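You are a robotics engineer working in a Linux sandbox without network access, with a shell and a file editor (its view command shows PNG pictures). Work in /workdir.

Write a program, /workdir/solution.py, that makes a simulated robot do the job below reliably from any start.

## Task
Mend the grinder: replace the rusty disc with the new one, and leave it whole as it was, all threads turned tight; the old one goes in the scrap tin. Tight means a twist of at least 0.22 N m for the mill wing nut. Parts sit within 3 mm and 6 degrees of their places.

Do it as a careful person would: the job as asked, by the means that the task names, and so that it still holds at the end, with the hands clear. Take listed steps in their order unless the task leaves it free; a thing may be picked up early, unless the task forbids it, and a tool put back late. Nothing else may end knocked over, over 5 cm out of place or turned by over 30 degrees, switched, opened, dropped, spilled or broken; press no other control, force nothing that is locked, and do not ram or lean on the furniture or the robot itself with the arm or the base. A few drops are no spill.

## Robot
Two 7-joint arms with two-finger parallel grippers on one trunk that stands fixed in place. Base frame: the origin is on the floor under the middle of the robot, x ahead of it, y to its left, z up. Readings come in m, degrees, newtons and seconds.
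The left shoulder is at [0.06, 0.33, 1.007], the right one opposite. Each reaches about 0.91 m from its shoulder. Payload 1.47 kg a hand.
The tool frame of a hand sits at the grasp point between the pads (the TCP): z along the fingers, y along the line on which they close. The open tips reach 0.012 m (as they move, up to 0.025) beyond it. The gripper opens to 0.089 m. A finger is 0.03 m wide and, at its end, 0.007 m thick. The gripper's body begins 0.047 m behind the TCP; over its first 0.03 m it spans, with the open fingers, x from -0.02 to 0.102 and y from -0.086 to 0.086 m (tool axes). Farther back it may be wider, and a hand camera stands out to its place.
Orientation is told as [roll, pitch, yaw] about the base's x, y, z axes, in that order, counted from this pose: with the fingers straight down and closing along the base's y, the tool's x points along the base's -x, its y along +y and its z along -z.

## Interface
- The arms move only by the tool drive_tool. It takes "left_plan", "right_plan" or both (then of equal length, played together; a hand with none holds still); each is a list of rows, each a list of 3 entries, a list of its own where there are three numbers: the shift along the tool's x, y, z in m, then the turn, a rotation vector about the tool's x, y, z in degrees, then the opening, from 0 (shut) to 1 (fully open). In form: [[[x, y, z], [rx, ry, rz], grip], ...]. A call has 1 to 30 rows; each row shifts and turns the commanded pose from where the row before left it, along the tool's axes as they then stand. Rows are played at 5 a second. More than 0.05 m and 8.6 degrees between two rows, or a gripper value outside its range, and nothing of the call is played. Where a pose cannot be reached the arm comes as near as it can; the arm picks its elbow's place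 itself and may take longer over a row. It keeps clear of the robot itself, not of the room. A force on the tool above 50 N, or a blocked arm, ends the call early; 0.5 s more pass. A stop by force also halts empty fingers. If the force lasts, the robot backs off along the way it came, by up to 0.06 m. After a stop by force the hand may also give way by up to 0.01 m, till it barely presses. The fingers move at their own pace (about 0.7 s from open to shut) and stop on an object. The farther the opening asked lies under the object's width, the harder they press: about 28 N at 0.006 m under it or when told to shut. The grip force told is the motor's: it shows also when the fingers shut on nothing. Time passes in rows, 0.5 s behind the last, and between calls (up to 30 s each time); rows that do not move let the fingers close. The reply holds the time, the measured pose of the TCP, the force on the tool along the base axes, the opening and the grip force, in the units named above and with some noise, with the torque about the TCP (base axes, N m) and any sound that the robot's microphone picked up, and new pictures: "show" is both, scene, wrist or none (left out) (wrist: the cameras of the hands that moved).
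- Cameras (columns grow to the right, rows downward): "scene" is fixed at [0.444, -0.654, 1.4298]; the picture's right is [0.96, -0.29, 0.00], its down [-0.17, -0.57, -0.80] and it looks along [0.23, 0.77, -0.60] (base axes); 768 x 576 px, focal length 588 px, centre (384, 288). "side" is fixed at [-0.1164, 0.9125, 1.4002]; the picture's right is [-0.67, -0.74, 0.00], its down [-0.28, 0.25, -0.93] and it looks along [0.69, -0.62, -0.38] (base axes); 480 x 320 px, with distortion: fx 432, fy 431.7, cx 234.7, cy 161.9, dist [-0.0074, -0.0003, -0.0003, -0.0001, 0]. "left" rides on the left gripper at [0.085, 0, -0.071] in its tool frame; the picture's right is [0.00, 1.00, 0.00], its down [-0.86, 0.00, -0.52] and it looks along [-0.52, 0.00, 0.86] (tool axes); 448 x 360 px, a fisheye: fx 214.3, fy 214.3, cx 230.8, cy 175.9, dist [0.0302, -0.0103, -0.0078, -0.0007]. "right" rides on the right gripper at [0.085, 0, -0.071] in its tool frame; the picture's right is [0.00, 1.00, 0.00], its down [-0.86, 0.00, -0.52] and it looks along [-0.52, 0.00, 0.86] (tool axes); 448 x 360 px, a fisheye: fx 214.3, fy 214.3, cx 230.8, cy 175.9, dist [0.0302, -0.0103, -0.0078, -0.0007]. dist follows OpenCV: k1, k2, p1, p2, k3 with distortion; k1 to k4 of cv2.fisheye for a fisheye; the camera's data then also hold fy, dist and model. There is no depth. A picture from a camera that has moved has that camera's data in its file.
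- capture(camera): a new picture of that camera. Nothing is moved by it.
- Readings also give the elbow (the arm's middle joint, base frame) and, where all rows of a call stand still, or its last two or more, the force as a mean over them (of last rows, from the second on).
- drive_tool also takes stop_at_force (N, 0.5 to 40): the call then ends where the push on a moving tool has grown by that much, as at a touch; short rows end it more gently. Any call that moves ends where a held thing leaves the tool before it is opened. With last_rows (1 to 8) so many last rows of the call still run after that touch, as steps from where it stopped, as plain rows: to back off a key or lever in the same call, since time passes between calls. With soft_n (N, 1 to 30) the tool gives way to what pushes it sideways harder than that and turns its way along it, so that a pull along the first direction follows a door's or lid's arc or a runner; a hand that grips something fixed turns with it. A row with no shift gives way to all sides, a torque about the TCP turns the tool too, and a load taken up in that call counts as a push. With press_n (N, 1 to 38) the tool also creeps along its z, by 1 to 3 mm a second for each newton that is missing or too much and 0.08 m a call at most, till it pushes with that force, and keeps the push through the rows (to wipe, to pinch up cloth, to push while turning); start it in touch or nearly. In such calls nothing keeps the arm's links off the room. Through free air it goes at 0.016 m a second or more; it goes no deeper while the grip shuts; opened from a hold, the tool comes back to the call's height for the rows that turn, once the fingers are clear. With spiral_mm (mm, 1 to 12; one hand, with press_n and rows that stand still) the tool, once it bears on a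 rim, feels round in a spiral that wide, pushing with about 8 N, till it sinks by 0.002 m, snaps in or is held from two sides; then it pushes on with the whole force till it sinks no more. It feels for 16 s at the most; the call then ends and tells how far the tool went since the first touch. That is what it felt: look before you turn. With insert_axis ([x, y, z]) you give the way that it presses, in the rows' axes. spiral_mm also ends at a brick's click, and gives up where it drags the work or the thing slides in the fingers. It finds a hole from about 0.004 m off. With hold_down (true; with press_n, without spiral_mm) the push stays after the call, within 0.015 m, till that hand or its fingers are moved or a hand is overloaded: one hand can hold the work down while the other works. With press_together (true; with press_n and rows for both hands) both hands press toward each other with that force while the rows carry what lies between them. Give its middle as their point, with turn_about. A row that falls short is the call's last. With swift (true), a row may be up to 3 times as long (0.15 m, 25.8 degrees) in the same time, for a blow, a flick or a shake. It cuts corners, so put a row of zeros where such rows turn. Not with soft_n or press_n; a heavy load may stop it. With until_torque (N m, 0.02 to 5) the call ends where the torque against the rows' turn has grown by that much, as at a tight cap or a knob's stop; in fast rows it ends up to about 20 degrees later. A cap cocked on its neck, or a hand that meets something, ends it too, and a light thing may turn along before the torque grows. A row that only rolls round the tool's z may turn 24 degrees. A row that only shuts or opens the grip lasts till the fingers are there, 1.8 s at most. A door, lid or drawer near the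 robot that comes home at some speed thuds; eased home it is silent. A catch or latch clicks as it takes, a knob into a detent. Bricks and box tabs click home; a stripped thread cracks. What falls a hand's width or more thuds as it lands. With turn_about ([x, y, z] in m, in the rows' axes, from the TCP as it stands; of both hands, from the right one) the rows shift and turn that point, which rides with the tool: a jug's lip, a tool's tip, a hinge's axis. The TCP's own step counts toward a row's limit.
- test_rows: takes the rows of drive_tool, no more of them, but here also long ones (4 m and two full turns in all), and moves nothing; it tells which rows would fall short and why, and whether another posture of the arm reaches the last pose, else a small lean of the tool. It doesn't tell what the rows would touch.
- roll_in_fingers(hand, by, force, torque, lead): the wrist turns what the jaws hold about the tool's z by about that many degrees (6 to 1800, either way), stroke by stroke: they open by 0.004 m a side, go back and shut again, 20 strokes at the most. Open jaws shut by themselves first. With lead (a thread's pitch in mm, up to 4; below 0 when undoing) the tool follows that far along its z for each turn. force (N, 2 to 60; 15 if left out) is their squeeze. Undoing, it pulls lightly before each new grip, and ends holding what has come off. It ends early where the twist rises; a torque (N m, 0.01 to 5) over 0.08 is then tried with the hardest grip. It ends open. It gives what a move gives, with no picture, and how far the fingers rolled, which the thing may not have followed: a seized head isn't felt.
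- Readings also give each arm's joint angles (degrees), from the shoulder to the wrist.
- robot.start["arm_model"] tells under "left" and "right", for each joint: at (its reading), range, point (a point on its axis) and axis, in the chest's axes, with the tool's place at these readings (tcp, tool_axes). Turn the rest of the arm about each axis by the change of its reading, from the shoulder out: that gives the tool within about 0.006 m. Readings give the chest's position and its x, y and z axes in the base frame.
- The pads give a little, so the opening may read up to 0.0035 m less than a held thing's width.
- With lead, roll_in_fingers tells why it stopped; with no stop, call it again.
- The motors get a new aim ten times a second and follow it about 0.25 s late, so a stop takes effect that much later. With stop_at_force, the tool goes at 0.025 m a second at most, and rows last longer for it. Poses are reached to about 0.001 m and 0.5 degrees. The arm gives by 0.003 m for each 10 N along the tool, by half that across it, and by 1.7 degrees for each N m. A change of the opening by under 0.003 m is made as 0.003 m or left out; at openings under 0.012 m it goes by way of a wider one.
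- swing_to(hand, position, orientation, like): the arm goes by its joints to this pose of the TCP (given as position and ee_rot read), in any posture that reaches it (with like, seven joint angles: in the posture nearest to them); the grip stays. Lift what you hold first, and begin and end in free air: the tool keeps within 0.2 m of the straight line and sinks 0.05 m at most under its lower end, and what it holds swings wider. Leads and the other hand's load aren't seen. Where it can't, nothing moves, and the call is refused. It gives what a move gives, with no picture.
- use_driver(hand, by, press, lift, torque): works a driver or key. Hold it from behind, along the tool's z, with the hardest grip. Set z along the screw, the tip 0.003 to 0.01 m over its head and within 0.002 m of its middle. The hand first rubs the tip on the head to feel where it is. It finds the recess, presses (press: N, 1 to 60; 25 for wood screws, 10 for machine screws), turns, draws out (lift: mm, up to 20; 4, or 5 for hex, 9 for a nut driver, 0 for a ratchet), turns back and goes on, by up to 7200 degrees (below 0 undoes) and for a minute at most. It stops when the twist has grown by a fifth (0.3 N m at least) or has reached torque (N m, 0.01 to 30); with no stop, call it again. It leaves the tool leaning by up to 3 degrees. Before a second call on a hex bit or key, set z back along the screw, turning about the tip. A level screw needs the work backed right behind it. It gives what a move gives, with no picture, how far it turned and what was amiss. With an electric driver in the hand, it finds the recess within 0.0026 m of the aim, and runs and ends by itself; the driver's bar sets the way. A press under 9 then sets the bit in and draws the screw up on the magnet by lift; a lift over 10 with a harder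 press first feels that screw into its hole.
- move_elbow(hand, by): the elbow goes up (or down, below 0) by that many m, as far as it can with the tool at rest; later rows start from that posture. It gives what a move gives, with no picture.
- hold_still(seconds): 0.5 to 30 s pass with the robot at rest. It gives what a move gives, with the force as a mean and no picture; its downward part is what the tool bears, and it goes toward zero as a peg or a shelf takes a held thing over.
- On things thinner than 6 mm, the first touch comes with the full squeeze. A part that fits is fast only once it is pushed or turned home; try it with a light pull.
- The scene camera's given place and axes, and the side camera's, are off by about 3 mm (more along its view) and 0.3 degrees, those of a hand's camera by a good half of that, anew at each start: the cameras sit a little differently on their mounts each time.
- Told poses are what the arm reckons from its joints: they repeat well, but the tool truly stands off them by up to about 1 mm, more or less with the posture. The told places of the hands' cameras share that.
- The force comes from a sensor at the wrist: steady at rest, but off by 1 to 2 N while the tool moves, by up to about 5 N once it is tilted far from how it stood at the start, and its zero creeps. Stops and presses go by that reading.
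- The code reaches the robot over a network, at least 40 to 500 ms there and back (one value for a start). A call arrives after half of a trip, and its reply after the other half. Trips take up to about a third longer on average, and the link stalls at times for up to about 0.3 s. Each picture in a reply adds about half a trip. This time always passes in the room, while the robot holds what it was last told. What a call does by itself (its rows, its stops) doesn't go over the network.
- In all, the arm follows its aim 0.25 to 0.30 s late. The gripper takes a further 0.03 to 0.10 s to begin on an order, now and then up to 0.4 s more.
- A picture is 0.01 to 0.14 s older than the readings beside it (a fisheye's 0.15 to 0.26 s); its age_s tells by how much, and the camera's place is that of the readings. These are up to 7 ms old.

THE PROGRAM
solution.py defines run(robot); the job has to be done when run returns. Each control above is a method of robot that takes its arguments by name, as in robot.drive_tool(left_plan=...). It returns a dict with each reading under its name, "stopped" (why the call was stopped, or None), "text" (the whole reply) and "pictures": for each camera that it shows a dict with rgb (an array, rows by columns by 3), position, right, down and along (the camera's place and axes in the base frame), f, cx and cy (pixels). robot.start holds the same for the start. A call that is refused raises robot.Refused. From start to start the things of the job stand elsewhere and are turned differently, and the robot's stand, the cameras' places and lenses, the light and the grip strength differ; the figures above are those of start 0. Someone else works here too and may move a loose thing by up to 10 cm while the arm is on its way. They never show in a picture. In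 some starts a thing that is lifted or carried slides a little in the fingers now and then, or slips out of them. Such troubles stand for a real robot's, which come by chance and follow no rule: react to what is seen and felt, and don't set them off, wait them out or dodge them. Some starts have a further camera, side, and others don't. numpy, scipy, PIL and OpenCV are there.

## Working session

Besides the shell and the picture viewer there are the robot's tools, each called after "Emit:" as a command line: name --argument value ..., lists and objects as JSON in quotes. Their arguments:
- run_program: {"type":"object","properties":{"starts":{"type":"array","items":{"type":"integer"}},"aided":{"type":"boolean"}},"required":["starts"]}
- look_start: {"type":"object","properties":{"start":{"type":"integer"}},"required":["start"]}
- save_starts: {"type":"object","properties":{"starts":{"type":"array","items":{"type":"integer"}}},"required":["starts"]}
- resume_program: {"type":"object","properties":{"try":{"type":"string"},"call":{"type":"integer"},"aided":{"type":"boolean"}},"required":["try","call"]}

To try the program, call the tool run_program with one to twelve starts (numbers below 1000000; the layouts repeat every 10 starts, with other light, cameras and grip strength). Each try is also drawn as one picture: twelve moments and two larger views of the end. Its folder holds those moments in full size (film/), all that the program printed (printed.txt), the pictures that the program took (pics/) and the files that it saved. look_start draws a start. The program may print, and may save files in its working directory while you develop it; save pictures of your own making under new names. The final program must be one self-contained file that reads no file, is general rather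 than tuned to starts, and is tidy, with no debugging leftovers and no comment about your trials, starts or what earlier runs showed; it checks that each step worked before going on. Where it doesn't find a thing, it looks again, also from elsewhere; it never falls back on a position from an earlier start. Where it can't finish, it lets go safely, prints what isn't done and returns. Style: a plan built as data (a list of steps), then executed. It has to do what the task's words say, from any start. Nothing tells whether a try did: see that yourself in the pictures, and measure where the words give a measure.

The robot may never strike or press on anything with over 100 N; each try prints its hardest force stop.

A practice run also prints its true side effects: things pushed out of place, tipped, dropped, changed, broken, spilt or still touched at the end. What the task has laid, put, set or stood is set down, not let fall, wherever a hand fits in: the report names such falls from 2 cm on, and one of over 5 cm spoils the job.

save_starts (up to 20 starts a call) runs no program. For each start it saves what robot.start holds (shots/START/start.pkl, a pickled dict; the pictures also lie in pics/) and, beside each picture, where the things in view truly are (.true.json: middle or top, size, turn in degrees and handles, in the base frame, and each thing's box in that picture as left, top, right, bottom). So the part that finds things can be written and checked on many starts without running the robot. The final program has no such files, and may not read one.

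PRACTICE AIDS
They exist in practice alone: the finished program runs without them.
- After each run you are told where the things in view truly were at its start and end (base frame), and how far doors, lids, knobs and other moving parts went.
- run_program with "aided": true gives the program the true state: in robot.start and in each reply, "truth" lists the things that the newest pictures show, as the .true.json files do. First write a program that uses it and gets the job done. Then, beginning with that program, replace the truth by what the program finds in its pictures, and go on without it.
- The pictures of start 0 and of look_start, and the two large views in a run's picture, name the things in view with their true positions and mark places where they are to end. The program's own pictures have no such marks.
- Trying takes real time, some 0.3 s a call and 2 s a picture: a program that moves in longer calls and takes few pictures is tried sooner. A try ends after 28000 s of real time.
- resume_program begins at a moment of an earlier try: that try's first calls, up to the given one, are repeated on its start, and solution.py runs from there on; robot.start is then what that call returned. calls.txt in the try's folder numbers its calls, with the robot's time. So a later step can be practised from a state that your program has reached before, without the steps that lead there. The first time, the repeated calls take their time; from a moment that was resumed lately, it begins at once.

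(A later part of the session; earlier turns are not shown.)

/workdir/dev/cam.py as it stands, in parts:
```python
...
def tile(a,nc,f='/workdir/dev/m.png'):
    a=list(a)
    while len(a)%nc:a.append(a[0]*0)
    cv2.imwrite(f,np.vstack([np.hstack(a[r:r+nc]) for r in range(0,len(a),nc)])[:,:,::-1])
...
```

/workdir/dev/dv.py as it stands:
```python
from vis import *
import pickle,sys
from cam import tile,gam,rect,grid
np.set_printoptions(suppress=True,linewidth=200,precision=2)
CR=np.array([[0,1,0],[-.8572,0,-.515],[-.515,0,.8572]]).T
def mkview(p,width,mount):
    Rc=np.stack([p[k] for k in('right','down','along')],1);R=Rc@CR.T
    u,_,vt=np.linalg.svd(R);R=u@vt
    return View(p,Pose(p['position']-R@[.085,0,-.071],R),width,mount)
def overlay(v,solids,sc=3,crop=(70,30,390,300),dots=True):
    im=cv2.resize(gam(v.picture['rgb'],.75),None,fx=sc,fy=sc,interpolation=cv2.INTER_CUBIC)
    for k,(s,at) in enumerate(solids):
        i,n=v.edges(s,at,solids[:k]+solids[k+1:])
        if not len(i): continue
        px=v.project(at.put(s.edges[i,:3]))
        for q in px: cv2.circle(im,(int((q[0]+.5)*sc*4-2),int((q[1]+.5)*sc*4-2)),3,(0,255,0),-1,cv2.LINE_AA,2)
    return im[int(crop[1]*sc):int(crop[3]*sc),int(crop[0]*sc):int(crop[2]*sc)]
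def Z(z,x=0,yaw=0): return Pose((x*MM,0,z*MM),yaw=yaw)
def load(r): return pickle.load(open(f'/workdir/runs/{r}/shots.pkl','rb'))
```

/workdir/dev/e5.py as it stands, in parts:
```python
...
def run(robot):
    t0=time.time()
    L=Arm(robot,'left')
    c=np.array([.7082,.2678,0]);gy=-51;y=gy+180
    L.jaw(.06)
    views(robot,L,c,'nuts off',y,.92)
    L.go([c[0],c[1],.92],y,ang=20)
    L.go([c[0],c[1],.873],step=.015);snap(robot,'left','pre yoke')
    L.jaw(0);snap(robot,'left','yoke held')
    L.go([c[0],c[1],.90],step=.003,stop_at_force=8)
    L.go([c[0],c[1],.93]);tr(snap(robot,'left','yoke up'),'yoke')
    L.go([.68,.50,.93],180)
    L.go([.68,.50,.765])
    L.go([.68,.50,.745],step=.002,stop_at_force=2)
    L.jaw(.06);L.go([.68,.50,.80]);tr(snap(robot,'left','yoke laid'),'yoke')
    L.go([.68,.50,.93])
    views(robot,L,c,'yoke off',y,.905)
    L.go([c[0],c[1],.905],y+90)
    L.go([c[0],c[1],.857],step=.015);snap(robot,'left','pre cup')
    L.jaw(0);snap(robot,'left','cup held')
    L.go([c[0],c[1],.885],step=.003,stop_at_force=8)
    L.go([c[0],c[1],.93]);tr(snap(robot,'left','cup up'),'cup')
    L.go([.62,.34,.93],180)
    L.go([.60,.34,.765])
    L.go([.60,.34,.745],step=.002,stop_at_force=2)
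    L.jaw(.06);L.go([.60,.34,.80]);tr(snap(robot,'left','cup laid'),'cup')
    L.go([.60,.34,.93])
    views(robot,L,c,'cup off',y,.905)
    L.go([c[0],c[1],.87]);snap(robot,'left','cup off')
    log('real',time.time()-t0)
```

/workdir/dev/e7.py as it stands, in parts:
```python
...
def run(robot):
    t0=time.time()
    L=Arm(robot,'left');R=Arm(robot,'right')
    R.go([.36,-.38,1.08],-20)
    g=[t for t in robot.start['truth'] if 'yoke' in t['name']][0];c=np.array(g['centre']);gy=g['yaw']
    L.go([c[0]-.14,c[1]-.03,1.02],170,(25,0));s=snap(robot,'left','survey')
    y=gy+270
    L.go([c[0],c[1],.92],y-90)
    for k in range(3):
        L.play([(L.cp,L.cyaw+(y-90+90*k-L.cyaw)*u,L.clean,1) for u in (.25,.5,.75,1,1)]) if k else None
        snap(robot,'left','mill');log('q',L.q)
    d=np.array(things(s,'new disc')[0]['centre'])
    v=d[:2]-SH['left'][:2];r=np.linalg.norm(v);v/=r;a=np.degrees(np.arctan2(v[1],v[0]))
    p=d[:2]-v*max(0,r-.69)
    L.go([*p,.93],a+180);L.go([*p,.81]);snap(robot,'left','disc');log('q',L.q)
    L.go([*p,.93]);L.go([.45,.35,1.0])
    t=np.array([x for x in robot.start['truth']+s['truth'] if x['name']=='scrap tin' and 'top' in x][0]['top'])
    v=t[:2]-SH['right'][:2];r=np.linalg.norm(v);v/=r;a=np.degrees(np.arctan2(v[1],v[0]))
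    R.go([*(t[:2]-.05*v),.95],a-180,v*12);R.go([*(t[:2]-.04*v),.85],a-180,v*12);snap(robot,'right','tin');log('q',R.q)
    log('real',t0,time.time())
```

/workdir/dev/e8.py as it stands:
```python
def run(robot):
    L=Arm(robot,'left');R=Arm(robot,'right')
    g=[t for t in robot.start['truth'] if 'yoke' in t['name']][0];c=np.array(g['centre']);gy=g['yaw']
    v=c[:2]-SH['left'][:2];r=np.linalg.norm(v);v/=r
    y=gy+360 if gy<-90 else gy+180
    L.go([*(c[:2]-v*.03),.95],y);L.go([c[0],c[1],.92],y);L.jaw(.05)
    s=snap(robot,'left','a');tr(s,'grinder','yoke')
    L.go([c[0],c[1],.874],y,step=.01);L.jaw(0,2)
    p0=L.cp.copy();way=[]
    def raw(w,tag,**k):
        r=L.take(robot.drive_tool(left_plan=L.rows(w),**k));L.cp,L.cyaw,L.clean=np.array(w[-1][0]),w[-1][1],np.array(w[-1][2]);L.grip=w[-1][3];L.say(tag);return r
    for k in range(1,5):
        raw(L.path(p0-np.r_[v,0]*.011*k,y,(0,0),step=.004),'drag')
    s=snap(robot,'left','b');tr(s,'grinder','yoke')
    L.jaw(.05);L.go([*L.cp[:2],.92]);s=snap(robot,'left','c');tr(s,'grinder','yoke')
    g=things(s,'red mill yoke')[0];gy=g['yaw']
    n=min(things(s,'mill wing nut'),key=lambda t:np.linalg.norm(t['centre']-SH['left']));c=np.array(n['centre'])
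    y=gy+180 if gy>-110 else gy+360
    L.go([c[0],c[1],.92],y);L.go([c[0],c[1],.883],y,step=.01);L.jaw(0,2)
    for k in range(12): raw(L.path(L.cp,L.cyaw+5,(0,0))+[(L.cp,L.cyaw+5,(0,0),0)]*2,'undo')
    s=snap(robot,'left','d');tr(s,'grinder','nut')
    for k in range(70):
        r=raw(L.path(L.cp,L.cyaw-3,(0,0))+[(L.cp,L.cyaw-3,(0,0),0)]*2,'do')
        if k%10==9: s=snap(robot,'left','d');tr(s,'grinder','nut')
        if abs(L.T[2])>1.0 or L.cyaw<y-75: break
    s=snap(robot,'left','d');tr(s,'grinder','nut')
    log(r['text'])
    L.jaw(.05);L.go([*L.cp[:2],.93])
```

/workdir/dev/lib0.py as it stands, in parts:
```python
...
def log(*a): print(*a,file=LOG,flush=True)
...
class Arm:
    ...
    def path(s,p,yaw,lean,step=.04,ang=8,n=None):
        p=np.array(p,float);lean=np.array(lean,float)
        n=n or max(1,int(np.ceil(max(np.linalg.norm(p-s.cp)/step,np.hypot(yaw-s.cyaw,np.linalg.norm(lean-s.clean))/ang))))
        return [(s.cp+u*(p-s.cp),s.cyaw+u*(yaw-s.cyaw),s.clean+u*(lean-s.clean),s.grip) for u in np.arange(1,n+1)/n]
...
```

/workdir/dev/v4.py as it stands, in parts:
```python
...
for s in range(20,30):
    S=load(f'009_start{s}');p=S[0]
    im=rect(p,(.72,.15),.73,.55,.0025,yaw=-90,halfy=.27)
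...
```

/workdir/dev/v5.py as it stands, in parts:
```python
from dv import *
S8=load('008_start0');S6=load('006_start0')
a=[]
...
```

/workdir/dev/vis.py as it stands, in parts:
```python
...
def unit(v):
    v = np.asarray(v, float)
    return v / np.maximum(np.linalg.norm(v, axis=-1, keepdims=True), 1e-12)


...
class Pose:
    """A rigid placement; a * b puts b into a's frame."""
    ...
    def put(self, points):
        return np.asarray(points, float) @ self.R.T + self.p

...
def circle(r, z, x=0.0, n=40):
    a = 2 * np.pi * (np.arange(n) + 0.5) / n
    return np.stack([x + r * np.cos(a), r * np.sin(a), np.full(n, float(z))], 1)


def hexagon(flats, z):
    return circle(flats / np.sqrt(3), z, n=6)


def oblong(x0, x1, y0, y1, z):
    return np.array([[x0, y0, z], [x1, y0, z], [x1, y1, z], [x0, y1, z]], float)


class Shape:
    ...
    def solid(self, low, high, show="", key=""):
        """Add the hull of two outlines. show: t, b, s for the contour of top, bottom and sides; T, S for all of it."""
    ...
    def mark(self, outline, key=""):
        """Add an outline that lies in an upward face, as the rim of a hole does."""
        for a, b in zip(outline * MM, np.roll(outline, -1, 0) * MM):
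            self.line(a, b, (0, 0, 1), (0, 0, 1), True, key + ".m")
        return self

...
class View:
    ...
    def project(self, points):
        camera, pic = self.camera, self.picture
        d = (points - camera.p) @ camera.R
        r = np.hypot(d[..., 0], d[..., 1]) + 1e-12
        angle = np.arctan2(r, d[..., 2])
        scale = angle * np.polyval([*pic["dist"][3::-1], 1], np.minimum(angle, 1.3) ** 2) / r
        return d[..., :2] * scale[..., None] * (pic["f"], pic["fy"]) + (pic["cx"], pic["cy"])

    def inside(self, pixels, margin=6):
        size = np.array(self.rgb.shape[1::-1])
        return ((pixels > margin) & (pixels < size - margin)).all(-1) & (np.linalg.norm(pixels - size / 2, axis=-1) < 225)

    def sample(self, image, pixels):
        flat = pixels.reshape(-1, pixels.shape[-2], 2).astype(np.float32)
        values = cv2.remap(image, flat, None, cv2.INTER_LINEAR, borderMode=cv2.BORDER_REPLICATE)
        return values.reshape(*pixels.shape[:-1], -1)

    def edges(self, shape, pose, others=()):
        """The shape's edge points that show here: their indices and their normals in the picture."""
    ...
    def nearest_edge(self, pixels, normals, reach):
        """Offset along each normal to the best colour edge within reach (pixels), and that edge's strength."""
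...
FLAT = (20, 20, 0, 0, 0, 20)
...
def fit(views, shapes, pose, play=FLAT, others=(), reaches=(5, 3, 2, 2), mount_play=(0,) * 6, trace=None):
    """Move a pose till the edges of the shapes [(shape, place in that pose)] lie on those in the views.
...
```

View /workdir/dev/m.png

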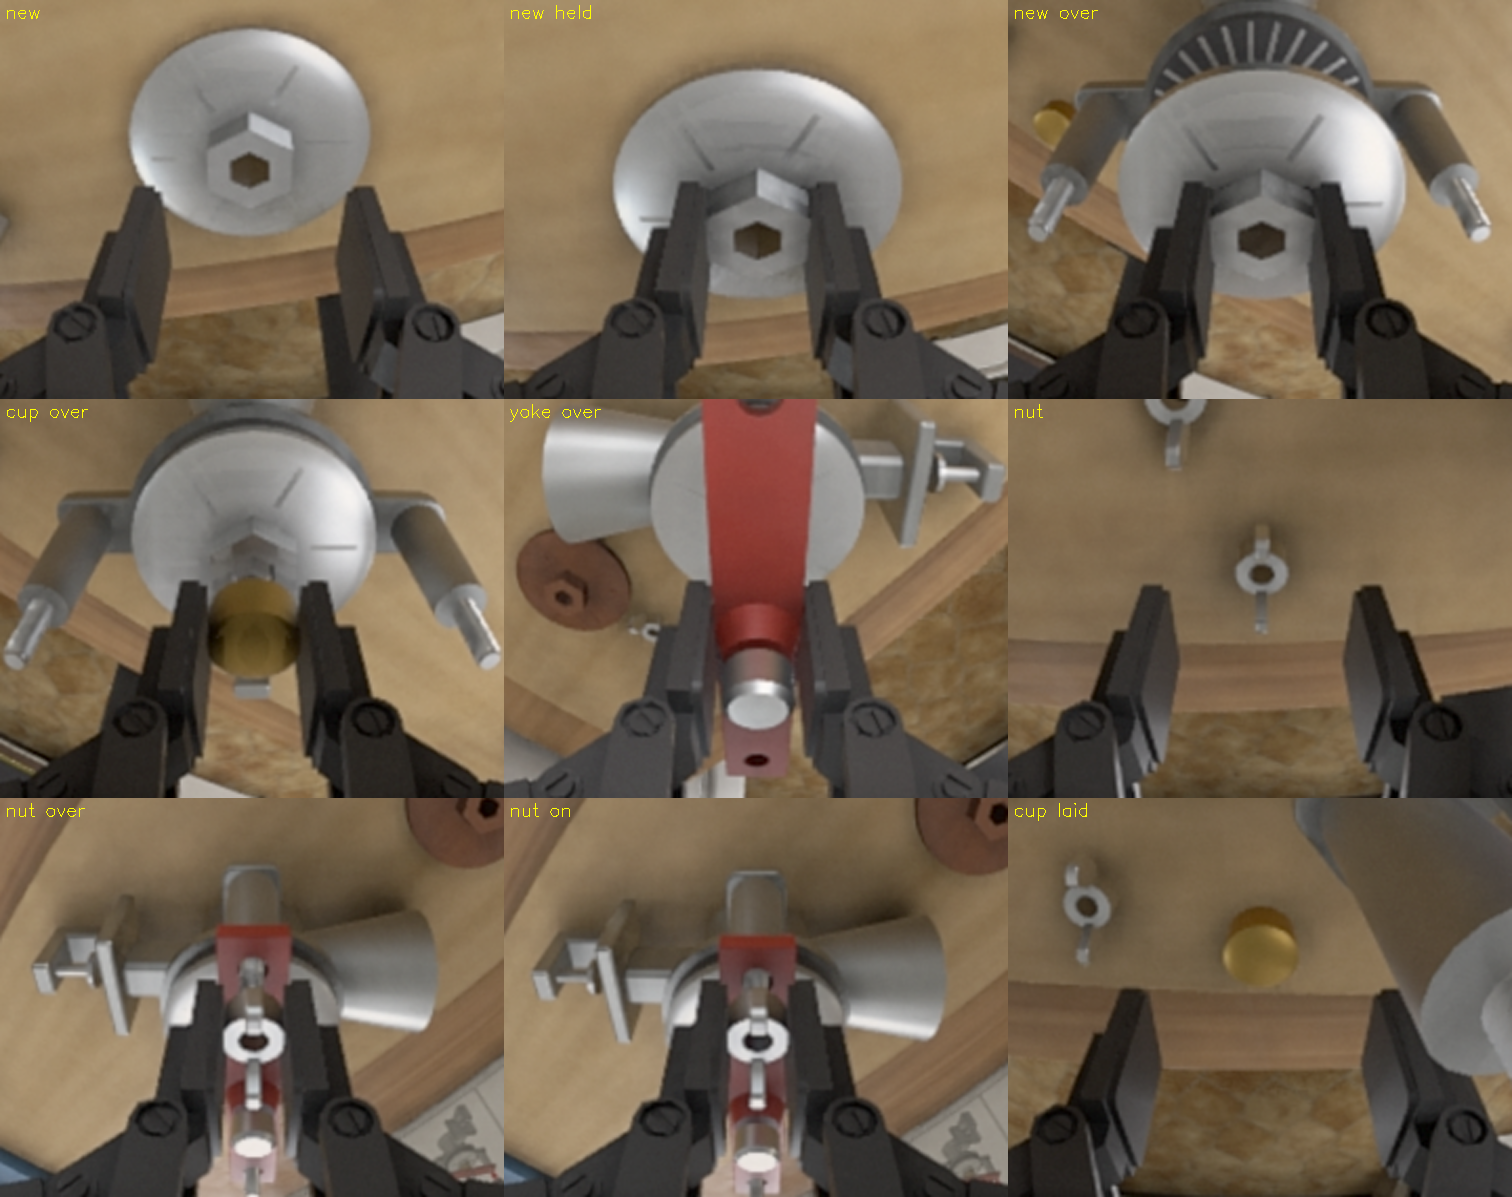

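```bash
cd /workdir/dev; cat > tune.py <<'E'
from dv import *
import vis,json,os
D0=dict(flr=47,flz=70,rr=44,rin=21,shz=106,shc=10,pr0=11,pr1=9,sr=4,sz=142,sc=3.2,h0=21,h1=35.5,hy=97,hz=35,py0=-80,py1=-72,pw=35,ph=60,
 aw=12,az=70,al=70,cy0=-132,cy1=-124,cw=11,ch=45,
 dt=4,hub=28,hubz=9,bore=13,cr=13,cc=11,cz=14,
 yl=79,yw=12,yt=8,kr=9,kc=7.5,kz=32,k0=22,hole=4.8,
 n0=8.5,n1=8.5,nh=12,nb=4.3,wt=1.6,w1x=13,w1z=5,w2x=19,w2z=15,w3z=19,w4x=16,w4z=22,w5x=12,w5z=21,w6z=13)
if os.path.exists('dims.json'): D0.update(json.load(open('dims.json')))
class FS(Shape):
    N={}
    def __init__(s,name,spacing=1.5): super().__init__(spacing);s.name=name;s.k=0;s.buf=[]
    def line(s,a,b,n1,n2,crease,key):
        s.k+=1;n=FS.N.setdefault((s.name,s.k),max(1,round(np.linalg.norm(b-a)/s.spacing)))
        pts=a+np.outer((np.arange(n)+.5)/n,b-a)
        s.buf.append(np.hstack([pts,np.tile(np.r_[unit(b-a),n1,n2,crease],(n,1))]));s.keys+=[key]*n
    def done(s): s.edges=np.vstack(s.buf);return s
def shapes(d):
    d=type('d',(),d);s=FS('body')
    s.solid(circle(d.flr,64),circle(d.flr,d.flz),"T","flange")
    s.solid(circle(d.rr,70),circle(d.rr,79),"T","ring");s.mark(circle(d.rin,79),"ringin")
    s.solid(circle(27,0),circle(27,64));s.solid(hexagon(12,79),hexagon(12,105));s.solid(hexagon(12,105),hexagon(d.shc,d.shz),"T","shaft")
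    s.solid(oblong(-d.al,d.al,-d.aw,d.aw,58),oblong(-d.al,d.al,-d.aw,d.aw,d.az-2))
    for x in(-66,66):
        s.solid(circle(d.pr0,68,x),circle(d.pr1,118,x),"Ts","post")
        s.solid(circle(d.sr,118,x,24),circle(d.sr,d.sz-1,x,24),"s","stud")
        s.solid(circle(d.sr,d.sz-1,x,24),circle(d.sc,d.sz,x,24),"T","studtop")
    ly=[0,2,1]
    s.solid(circle(d.h0,30)[:,ly]+[0,0,d.hz],circle(d.h1,d.hy)[:,ly]+[0,0,d.hz],"ts","hopper")
    s.solid(oblong(-d.pw,d.pw,d.py0,d.py1,0),oblong(-d.pw,d.pw,d.py0,d.py1,d.ph),"T","plate")
    s.solid(oblong(-11,11,-124,-27,0),oblong(-11,11,-124,-27,20))
    s.solid(oblong(-d.cw,d.cw,d.cy0,d.cy1,0),oblong(-d.cw,d.cw,d.cy0,d.cy1,d.ch),"T","clamp")
    B=s.done();s=FS('disc')
    s.solid(circle(44,0),circle(44,d.dt),"tb","rim");s.solid(circle(44,d.dt),circle(17,d.hubz));s.solid(hexagon(d.hub,d.hubz),hexagon(d.hub,21),"TS","hub");s.mark(hexagon(d.bore,21),"bore")
    Di=s.done();s=FS('cup')
    s.solid(circle(d.cr,0),circle(d.cr,d.cz),"tbs","cup");s.solid(circle(d.cr,d.cz),circle(d.cc,16),"t","cuptop")
    C=s.done();s=FS('yoke')
    s.solid(oblong(-d.yl,d.yl,-d.yw,d.yw,0),oblong(-d.yl,d.yl,-d.yw,d.yw,d.yt),"tbs","bar");s.solid(circle(11,8),circle(10,18))
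    s.solid(circle(d.kr,d.k0),circle(d.kr,d.kz),"ts","knob");s.solid(circle(d.kr,d.kz),circle(d.kc,34),"t","knobtop")
    for x in(-66,66): s.mark(circle(d.hole,8,x,24),"hole")
    Y=s.done();s=FS('nut',1.0)
    s.solid(circle(d.n0,0),circle(d.n1,d.nh),"Ts","nut");s.mark(circle(d.nb,d.nh,n=24),"nutbore")
    w=np.array([[8,2],[d.w1x,d.w1z],[d.w2x,d.w2z],[d.w2x,d.w3z],[d.w4x,d.w4z],[d.w5x,d.w5z],[8,d.w6z]],float)
    for side in(-1,1):
        f=np.stack([side*w[:,0],0*w[:,0],w[:,1]],1);s.solid(f-[0,d.wt,0],f+[0,d.wt,0],"tbs","wing")
    return dict(B=B,D=Di,C=C,Y=Y,N=s.done())
def tune(scenes,d,free,rounds=3,reach=2.5):
    for it in range(rounds):
        S=shapes(d);obs=[]
        for sc in scenes:
            parts=[(S[k],at) for k,at in sc['parts']];oth=[(S[k],at) for k,at in sc.get('others',[])]
            sc['pose'],sc['share']=fit(sc['views'],parts,sc['pose'],sc['play'],oth,reaches=(4,3,2,2) if it==0 else (2,2),mount_play=sc['mp'])
            sol=[(s,sc['pose']*at) for s,at in parts]
            for v in sc['views']:
                for j,(k,at) in enumerate(sc['parts']):
                    i,n=v.edges(*sol[j],sol[:j]+sol[j+1:]+oth)
                    if not len(i): continue
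                    px=v.project(sol[j][1].put(S[k].edges[i,:3]));off,st=v.nearest_edge(px,n,reach)
                    obs.append((v,k,sol[j][1],i,n,px+off[:,None]*n,st))
        def res(S): return np.concatenate([((v.project(P.put(S[k].edges[i,:3]))-g)*n).sum(1) for v,k,P,i,n,g,st in obs])
        e=res(S);st=np.concatenate([o[6] for o in obs]);tr=st**2/(st**2+100)
        J=np.stack([(res(shapes({**d,k:d[k]+.1}))-e)/.1 for k in free],1);x=np.zeros(len(free))
        for _ in range(10):
            w=.05*tr/(1+((e+J@x)/.8)**2)**2;H=J.T@(w[:,None]*J)+np.eye(len(free))/2**2;x=-np.linalg.solve(H,J.T@(w*e))
        for k,dx in zip(free,x): d[k]=round(float(d[k]+dx),2)
        print(it,'share',round(np.mean([s['share'] for s in scenes]),3),flush=True)
    sd=np.sqrt(np.diag(np.linalg.inv(H)))
    print(' '.join(f'{k}={d[k]}({s:.1f})' for k,s in zip(free,sd)))
    keys=np.concatenate([np.array(S[k].keys)[i] for v,k,P,i,n,g,st in obs]);r=e+J@x
    print(' '.join(f'{k}:{np.mean((np.abs(r[keys==k])<1)&(st[keys==k]>5)):.2f}/{(keys==k).sum()}' for k in sorted(set(keys))))
    return d
if __name__=='__main__':
    full=[('B',Z(0)),('D',Z(79)),('C',Z(100)),('Y',Z(118)),('N',Z(126,66)),('N',Z(126,-66))];sc=[]
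    for s in range(20,30):
        S=load(f'009_start{s}');m=np.zeros(6);t=[x for x in S[1]['truth'] if 'yoke' in x['name']][0]
        sc.append(dict(views=[mkview(p,.089,m) for p in S[1:4]],parts=full,pose=Pose([*t['centre'][:2],.73],yaw=t['yaw']),play=FLAT,mp=(2,2,3,.2,.2,.2)))
        t=[x for x in S[4]['truth'] if 'new disc' in x['name']][0]
        sc.append(dict(views=[mkview(S[4],.089,m)],parts=[('D',Z(0))],pose=Pose([*t['centre'][:2],.73],yaw=t['yaw']),play=FLAT,mp=(0,)*6))
    m=np.zeros(6);S=load('008_start0')+load('007_start0')+load('006_start0');P=Pose([.708,.268,.73],yaw=-51)
    for tag,parts in (('bare',full[:1]),('cup off',full[:2]),('yoke off',full[:3]),('nuts off',full[:4])):
        sc.append(dict(views=[mkview(p,.05,m) for p in S if p['tag']==tag][:3],parts=parts,pose=P,play=FLAT,mp=(2,2,3,.2,.2,.2) if tag=='bare' else (0,)*6))
    for p in S:
        if p['tag'] in('nut','cup laid','yoke laid'):
            for t in p['truth']:
                k={'mill wing nut':'N','brass thrust cup':'C','red mill yoke':'Y'}.get(t['name'])
                if k and t['centre'][2]<.76: sc.append(dict(views=[mkview(p,.05,m)],parts=[(k,Z(0))],pose=Pose([*t['centre'][:2],.73],yaw=t['yaw']),play=FLAT,mp=(0,)*6))
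    d=tune(sc,dict(D0),[k for k in D0 if k not in('aw','az','al','yl','yw','shz','sz','rr')],5)
    json.dump(d,open('dims.json','w'));S=shapes(d)
    print([np.round(s['views'][0].mount,1) for s in sc[0:22:2]])
    a=[overlay(s['views'][j],[(S[k],s['pose']*at) for k,at in s['parts']],2.6,(90,30,370,290)) for s,j in((sc[12],0),(sc[8],1),(sc[20],0),(sc[20],1))];tile(a,2)
E
time python tune.py
```

```text
0 share 0.702
1 share 0.792
2 share 0.805
3 share 0.807
4 share 0.81
flr=47.88(0.1) flz=67.78(0.8) rin=19.92(0.7) shc=9.75(0.8) pr0=10.65(0.3) pr1=8.95(0.2) sr=4.1(0.2) sc=3.05(0.1) h0=22.81(0.3) h1=36.65(0.2) hy=96.96(0.1) hz=36.84(0.4) py0=-82.51(0.3) py1=-73.67(0.3) pw=33.45(0.4) ph=55.78(0.5) cy0=-131.61(0.6) cy1=-119.38(0.6) cw=10.63(0.4) ch=45.72(0.8) dt=5.3(0.2) hub=27.9(0.3) hubz=9.0(2.0) bore=12.72(0.5) cr=12.98(0.3) cc=10.82(1.7) cz=13.49(1.0) yt=7.18(0.2) kr=8.57(0.2) kc=7.24(0.3) kz=32.17(0.4) k0=22.0(2.0) hole=4.5(0.4) n0=8.19(0.2) n1=8.63(0.1) nh=11.71(0.2) nb=4.18(0.2) wt=2.06(0.1) w1x=13.08(1.1) w1z=4.56(1.2) w2x=18.48(0.3) w2z=11.79(0.8) w3z=19.78(0.7) w4x=16.15(1.0) w4z=21.61(0.6) w5x=12.05(0.7) w5z=20.83(0.8) w6z=13.14(0.8)
bar.b:0.89/1533 bar.s:0.56/329 bar.t:0.95/5669 bore.m:0.80/357 clamp.t:0.93/1600 cup.b:0.70/265 cup.s:0.77/160 cup.t:0.92/154 cuptop.t:0.27/11 flange.t:0.75/3794 hole.m:0.95/136 hopper.s:0.89/2993 hopper.t:0.94/2928 hub.s:0.45/1000 hub.t:0.56/1527 knob.s:0.77/475 knob.t:0.81/698 knobtop.t:0.87/249 nut.s:0.86/1357 nut.t:0.95/2266 nutbore.m:0.62/1048 plate.t:0.94/3736 post.s:0.72/1881 post.t:0.78/562 rim.b:0.87/2420 rim.t:0.95/5043 ring.t:0.82/2956 ringin.m:0.33/216 shaft.t:0.79/144 stud.s:0.62/798 studtop.t:0.64/1872 wing.b:0.89/2657 wing.s:0.69/610 wing.t:0.90/2795
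[array([ 0.9,  0.2,  1.3,  0.1, -0. , -0. ]), array([ 1.6,  0.2, -0.4, -0.1, -0.1, -0. ]), array([ 4.7, -1.4,  1.7,  0.1, -0.8,  0. ]), array([ 1.2, -0.9, -1.5, -0.4, -0.2,  0. ]), array([-1.1,  1.5,  4.1, -0.1, -0. , -0.1]), array([ 0.7, -0.3,  2.3, -0. , -0.3,  0. ]), array([ 0.1,  2.1, -0.1, -0.1, -0.2, -0. ]), array([-1. , -1.5,  1.6, -0. , -0.1,  0. ]), array([-0.2,  0.5,  1.2,  0.1, -0.1,  0. ]), array([-0.2,  0.3, -0.7, -0.1, -0.3, -0. ]), array([ 1.3,  0.1, -1.9, -0. ,  0. , -0. ])]
real	0m29.384s
user	0m30.089s
sys	0m0.435s
```

View /workdir/dev/m.png

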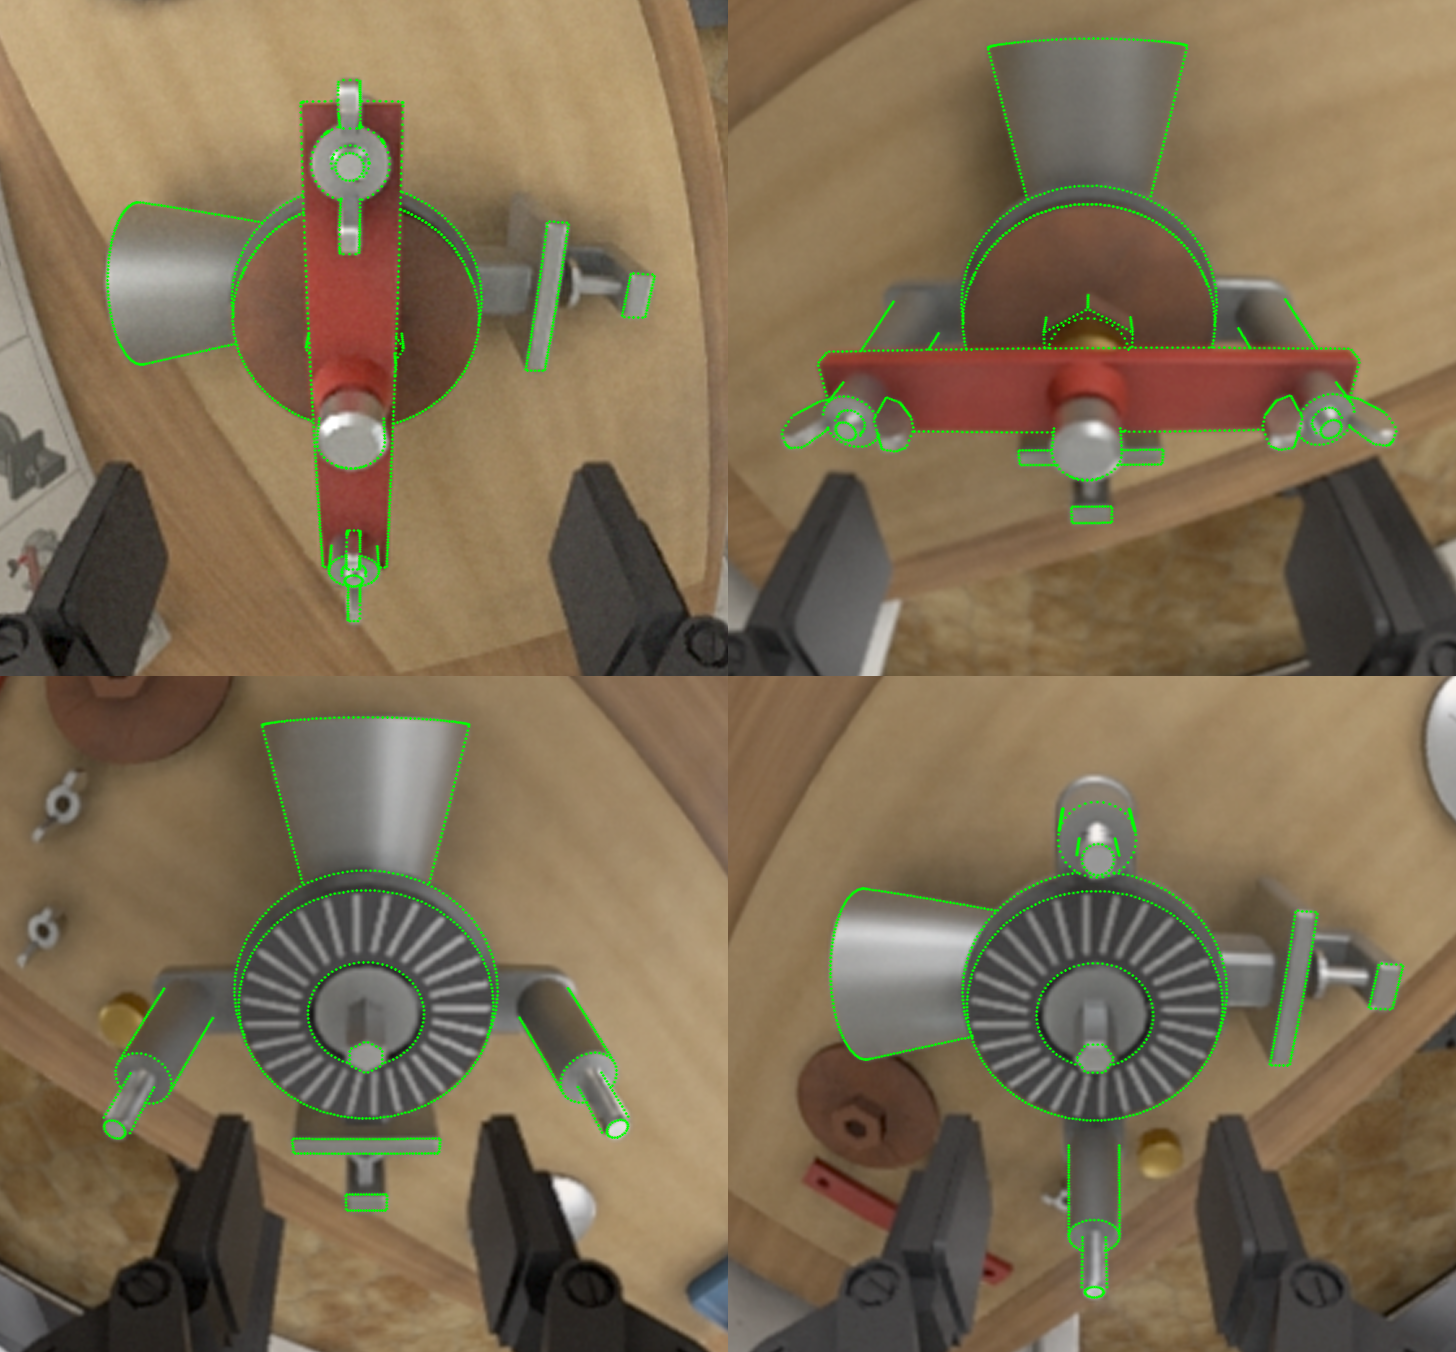

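```bash
cd /workdir/dev; cat > v6.py <<'E'
from dv import *
def chroma(rgb):
    l=np.log(cv2.GaussianBlur(rgb.astype(np.float32),(0,0),1.0)+6);return np.stack([l[...,0]-l[...,1],l[...,1]-l[...,2],l[...,1]],-1)
def st(v,c,pts,ref=0):
    x=v.sample(c,v.project(np.array(pts))[None])[0]-ref;return np.median(x,0),x.std(0)
rng=np.random.default_rng(0)
def ring(c,r0,r1,z,n=200):
    a=rng.uniform(0,6.28,n);r=rng.uniform(r0,r1,n);return np.stack([c[0]+r*np.cos(a),c[1]+r*np.sin(a),np.full(n,z)],1)
f=lambda m,s:'%5.2f %5.2f %5.2f (%.2f %.2f)'%(*m,*s[:2])
for s in range(20,30):
    S=load(f'009_start{s}');p=S[0];v=mkview(p,.089,np.zeros(6));c=chroma(p['rgb']);T={t['name']:t for t in p['truth']}
    y=T['red mill yoke'];P=Pose([*y['centre'][:2],.73],yaw=y['yaw'])
    b,bs=st(v,c,ring(P.p+[0,.2,0],0,.07,.73))
    yk=st(v,c,P.put(np.stack([rng.uniform(.02,.04,100),rng.uniform(-.007,.007,100),np.full(100,.126)],1)),b)
    ru=st(v,c,P.put(np.stack([rng.uniform(-.02,.02,100),rng.uniform(-.036,-.028,100),np.full(100,.085)],1)),b)
    print(s,'B',f(b,bs),'|tab',f(*st(v,c,ring([.535,P.p[1]],0,.012,.72),b)),'|Y',f(*yk),'|R',f(*ru),'|D',f(*st(v,c,ring(T['new disc']['centre'],.02,.04,.737),b)),'|T',f(*st(v,c,ring(T['scrap tin']['top'],0,.04,.734),b)))
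S=load('008_start0')+load('006_start0')
for p in S:
    if p['tag'] in('bare','nut','cup laid','cup off','old up'):
        v=mkview(p,.05,np.zeros(6));c=chroma(p['rgb']);b,bs=st(v,c,ring([.68,.45],0,.1,.73));o=p['tag']+' B '+f(b,bs)
        for t in p['truth']:
            if t['name'] in('brass thrust cup','rusty disc','mill wing nut') and t['centre'][2]<.76: o+=' |'+t['name'][:3]+' '+f(*st(v,c,ring(t['centre'],0,{'b':.009,'r':.038,'m':.008}[t['name'][0]],t['centre'][2]+.003),b))
        print(o)
E
python v6.py
```

```text
20 B  0.23  0.41  4.66 (0.01 0.02) |tab  0.06 -0.03 -0.10 (0.00 0.01) |Y  0.64 -0.27 -0.81 (0.02 0.01) |R  0.22 -0.10 -0.59 (0.03 0.03) |D -0.23 -0.39  0.53 (0.01 0.02) |T -0.46 -0.59 -0.00 (0.02 0.01)
21 B  0.20  0.38  4.78 (0.01 0.03) |tab  0.07  0.01 -0.13 (0.01 0.01) |Y  0.66 -0.27 -0.70 (0.03 0.01) |R  0.18 -0.11 -0.69 (0.03 0.03) |D -0.21 -0.38  0.58 (0.02 0.02) |T -0.44 -0.58  0.04 (0.03 0.01)
22 B  0.28  0.46  4.45 (0.01 0.02) |tab  0.06 -0.04 -0.03 (0.01 0.01) |Y  0.71 -0.27 -0.68 (0.03 0.02) |R  0.23 -0.09 -0.86 (0.04 0.03) |D -0.23 -0.42  0.79 (0.02 0.03) |T -0.45 -0.60  0.06 (0.03 0.01)
23 B  0.20  0.39  4.66 (0.01 0.02) |tab  0.07 -0.01 -0.26 (0.01 0.01) |Y  0.65 -0.28 -0.75 (0.05 0.01) |R  0.19 -0.12 -0.66 (0.02 0.02) |D -0.22 -0.38  0.31 (0.03 0.04) |T -0.46 -0.60  0.06 (0.03 0.01)
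24 B  0.22  0.42  4.62 (0.01 0.01) |tab  0.06 -0.02 -0.03 (0.00 0.01) |Y  0.68 -0.27 -0.70 (0.03 0.01) |R  0.19 -0.11 -0.79 (0.03 0.03) |D -0.22 -0.40  0.54 (0.01 0.02) |T -0.45 -0.59  0.03 (0.03 0.01)
25 B  0.25  0.44  4.52 (0.02 0.04) |tab  0.07 -0.00 -0.08 (0.00 0.01) |Y  0.69 -0.27 -0.74 (0.03 0.01) |R  0.22 -0.10 -0.69 (0.02 0.03) |D -0.22 -0.38  0.37 (0.01 0.02) |T -0.46 -0.60 -0.03 (0.03 0.01)
26 B  0.23  0.42  4.74 (0.01 0.02) |tab  0.06 -0.02 -0.26 (0.01 0.01) |Y  0.68 -0.27 -0.72 (0.03 0.01) |R  0.19 -0.12 -0.81 (0.03 0.04) |D -0.23 -0.40  0.56 (0.01 0.02) |T -0.44 -0.59 -0.01 (0.03 0.01)
27 B  0.21  0.37  4.60 (0.01 0.02) |tab  0.06 -0.02 -0.12 (0.00 0.01) |Y  0.68 -0.27 -0.72 (0.03 0.01) |R  0.22 -0.09 -0.84 (0.03 0.03) |D -0.22 -0.39  0.42 (0.01 0.01) |T -0.47 -0.60 -0.01 (0.03 0.01)Traceback (most recent call last):
  File "/workdir/dev/v6.py", line 16, in <module>
    print(s,'B',f(b,bs),'|tab',f(*st(v,c,ring([.535,P.p[1]],0,.012,.72),b)),'|Y',f(*yk),'|R',f(*ru),'|D',f(*st(v,c,ring(T['new disc']['centre'],.02,.04,.737),b)),'|T',f(*st(v,c,ring(T['scrap tin']['top'],0,.04,.734),b)))
                                                                                                                                                                                      ~~~~~~~~~~~~~~^^^^^^^
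KeyError: 'top'
```

```bash
cd /workdir/dev; sed -i 's/for s in range(20,30):/for s in []:/' v6.py; python v6.py; python - <<'E'
from dv import *
S=load('009_start28');print([t for t in S[0]['truth'] if 'tin' in t['name'] or 'board' in t['name'] or 'leaf' in t['name']])
a=[]
for s in (20,21,22,23,27,28):
    p=load(f'009_start{s}')[5];a.append(p['rgb'])
tile(a,3)
E
```

```text
old up B  0.22  0.38  4.46 (0.19 0.08) |bra  0.04  0.42  0.02 (0.01 0.06) |mil -0.17 -0.29 -0.19 (0.03 0.04) |mil -0.16 -0.27 -0.07 (0.04 0.06)
bare B  0.23  0.38  4.40 (0.22 0.09) |bra  0.03  0.44  0.04 (0.01 0.06) |mil -0.18 -0.30  0.01 (0.04 0.05) |mil -0.17 -0.28 -0.07 (0.04 0.07) |rus  0.23 -0.06 -0.58 (0.03 0.04)
bare B  0.15  0.14  3.98 (0.23 0.16) |bra  0.12  0.66  0.52 (0.01 0.04) |mil -0.06 -0.03  0.28 (0.02 0.03) |mil -0.10 -0.10 -0.11 (0.00 0.01) |rus  0.30  0.18 -0.20 (0.04 0.03)
nut B  0.22  0.37  4.46 (0.08 0.06) |mil -0.13 -0.24 -0.34 (0.10 0.18) |mil -0.15 -0.28 -0.21 (0.10 0.16) |rus  0.24 -0.05 -0.58 (0.04 0.04)
cup laid B  0.22  0.38  4.41 (0.25 0.10) |bra  0.04  0.43 -0.13 (0.00 0.03) |mil -0.17 -0.28 -0.11 (0.09 0.14) |mil -0.14 -0.25 -0.09 (0.07 0.11)
cup off B  0.21  0.31  4.06 (0.17 0.16) |bra  0.05  0.51  0.36 (0.01 0.03) |mil -0.11 -0.17  0.02 (0.02 0.03) |mil -0.14 -0.23  0.05 (0.02 0.02)
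cup off B  0.22  0.40  4.33 (0.19 0.08) |bra  0.04  0.44 -0.03 (0.01 0.09) |mil -0.15 -0.29 -0.14 (0.04 0.05) |mil -0.16 -0.29 -0.13 (0.05 0.07)
cup off B  0.23  0.39  4.33 (0.20 0.09) |bra  0.04  0.43 -0.02 (0.01 0.10) |mil -0.16 -0.28 -0.02 (0.04 0.05) |mil -0.15 -0.28 -0.16 (0.05 0.07)
[{'name': 'scrap tin', 'top': [0.734, -0.172, 0.734], 'size': [0.12, 0.14], 'yaw': -92.0}, {'name': 'mill board', 'centre': [0.723, 0.174, 0.725], 'size': [0.88, 0.29, 0.01], 'yaw': -92.0, 'tilt': 0, 'foot_top_z': [0.72, 0.73]}, {'name': 'scrap tin', 'centre': [0.734, -0.172, 0.741], 'size': [0.13, 0.15, 0.022], 'yaw': -92.0, 'tilt': 0, 'foot_top_z': [0.73, 0.752]}]
```

View /workdir/dev/m.png

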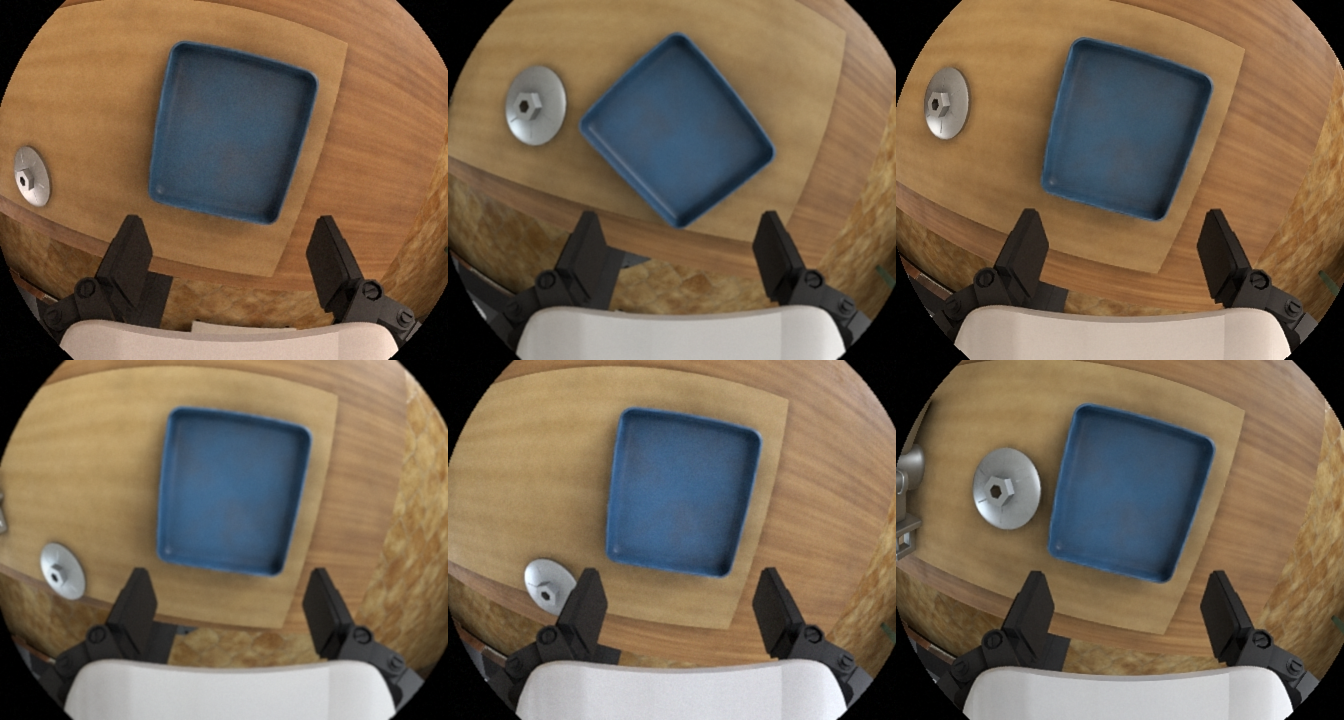

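```bash
cd /workdir/dev; grep -n "22.5\|24\b" e4.py e5.py e6.py | head -8; python - <<'E'
from dv import *
import glob
print({tuple(pickle.load(open(f,'rb'))['chest position']) for f in glob.glob('../shots/*/start.pkl')})
print(np.array([np.r_[(s:=pickle.load(open(f,'rb')))['left_position'],s['left_ee_rot'],s['right_position'],s['right_ee_rot']] for f in sorted(glob.glob('../shots/*/start.pkl'))[:5]]))
def chroma(rgb):
    l=np.log(cv2.GaussianBlur(rgb.astype(np.float32),(0,0),1.0)+6);c=np.stack([l[...,0]-l[...,1],l[...,1]-l[...,2]],-1)
    return c-np.median(c[-22:-4,190:260],(0,1)),np.median(rgb[-22:-4,190:260],(0,1))
a=[]
for s in range(20,30):
    S=load(f'009_start{s}');o=[]
    y=[t for t in S[0]['truth'] if 'yoke' in t['name']][0]['centre'];d=[t for t in S[0]['truth'] if 'new' in t['name']][0]['centre'];tt=[t for t in S[0]['truth'] if 'top' in t][0]['top']
    for k in(0,2,4,5):
        v=mkview(S[k],.089,np.zeros(6));c,w=chroma(S[k]['rgb'])
        X,Y=np.meshgrid(np.linspace(.64,.8,30),np.linspace(-.1,.1,30)+(y[1]+.1 if k<3 else d[1] if k==4 else tt[1]+.1));px=v.project(np.stack([X,Y,0*X+.73],-1));x=v.sample(c,px)[v.inside(px)];x=x[(x[:,1]>.25)&(x[:,0]<.35)]
        o+=[np.median(x,0),int(w[0])]
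    print(s,*o)
    v=mkview(S[0],.089,np.zeros(6));c,w=chroma(S[0]['rgb'])
    Y,X=np.meshgrid(np.arange(.8,-.5,-.003),np.arange(1.02,.45,-.003));px=v.project(np.stack([X,Y,0*X+.73],-1));r=v.sample(c,px)
    near=(np.hypot(X-y[0],Y-y[1])<.13)&(r[...,1]>.25)&(r[...,0]<.35);b=np.median(r[near],0);r=cv2.GaussianBlur(r-b,(0,0),1.5)
    m=((r[...,0]<.03)&(np.abs(r[...,1])<.12)&v.inside(px)).astype(np.uint8)
    a.append(np.stack([np.clip(128+r[...,0]*1500,0,255),m*200,m*0],-1).astype(np.uint8))
tile(a,3)
E
```

```text
{(0.0001, 0.0, 1.0071), (-0.0001, -0.0001, 1.0069), (0.0001, -0.0, 1.007), (-0.0001, 0.0001, 1.0069), (-0.0, 0.0, 1.0071), (-0.0, -0.0, 1.0072), (-0.0, 0.0001, 1.0072), (-0.0002, -0.0, 1.0072), (-0.0, 0.0, 1.007), (-0.0, 0.0, 1.0073), (-0.0, 0.0001, 1.007), (-0.0, -0.0001, 1.0071), (0.0001, 0.0001, 1.0069), (0.0, -0.0002, 1.007), (0.0, -0.0001, 1.0072), (-0.0, 0.0002, 1.0071)}
[[ 0.36  0.29  1.14  0.1   0.    0.    0.38 -0.08  1.12 -0.1  -0.1  -0.1 ]
 [ 0.39  0.25  1.07 -0.1  -0.1   0.    0.39 -0.07  1.09  0.    0.   -0.1 ]
 [ 0.38  0.26  1.06  0.1   0.    0.    0.38 -0.08  1.13 -0.1   0.1   0.1 ]
 [ 0.37  0.28  1.1   0.    0.    0.    0.38 -0.1   1.13  0.    0.   -0.1 ]
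 [ 0.39  0.38  1.14 -0.1   0.1   0.1   0.32 -0.03  1.17  0.1   0.    0.  ]]
20 [0.21 0.38] 212 [0.17 0.33] 118 [0.2  0.36] 207 [0.2  0.39] 207
21 [0.2  0.38] 245 [0.2  0.38] 198 [0.19 0.37] 206 [0.19 0.37] 189
22 [0.21 0.41] 195 [0.19 0.37] 164 [0.2  0.38] 194 [0.2  0.38] 203
23 [0.2  0.39] 201 [0.2  0.37] 142 [0.14 0.34] 143 [0.18 0.38] 202
24 [0.21 0.4 ] 212 [0.21 0.39] 205 [0.18 0.37] 179 [0.19 0.39] 203
25 [0.21 0.39] 201 [0.21 0.37] 166 [0.2  0.38] 203 [0.19 0.37] 194
26 [0.21 0.4 ] 217 [0.21 0.39] 205 [0.19 0.38] 234 [0.18 0.39] 210
27 [0.21 0.4 ] 182 [0.21 0.38] 181 [0.18 0.38] 152 [0.18 0.37] 212
28 [0.21 0.4 ] 186 [0.2  0.38] 169 [0.19 0.37] 162 [0.19 0.38] 195
29 [0.21 0.39] 188 [0.2  0.36] 136 [0.21 0.38] 162 [0.19 0.36] 170
```

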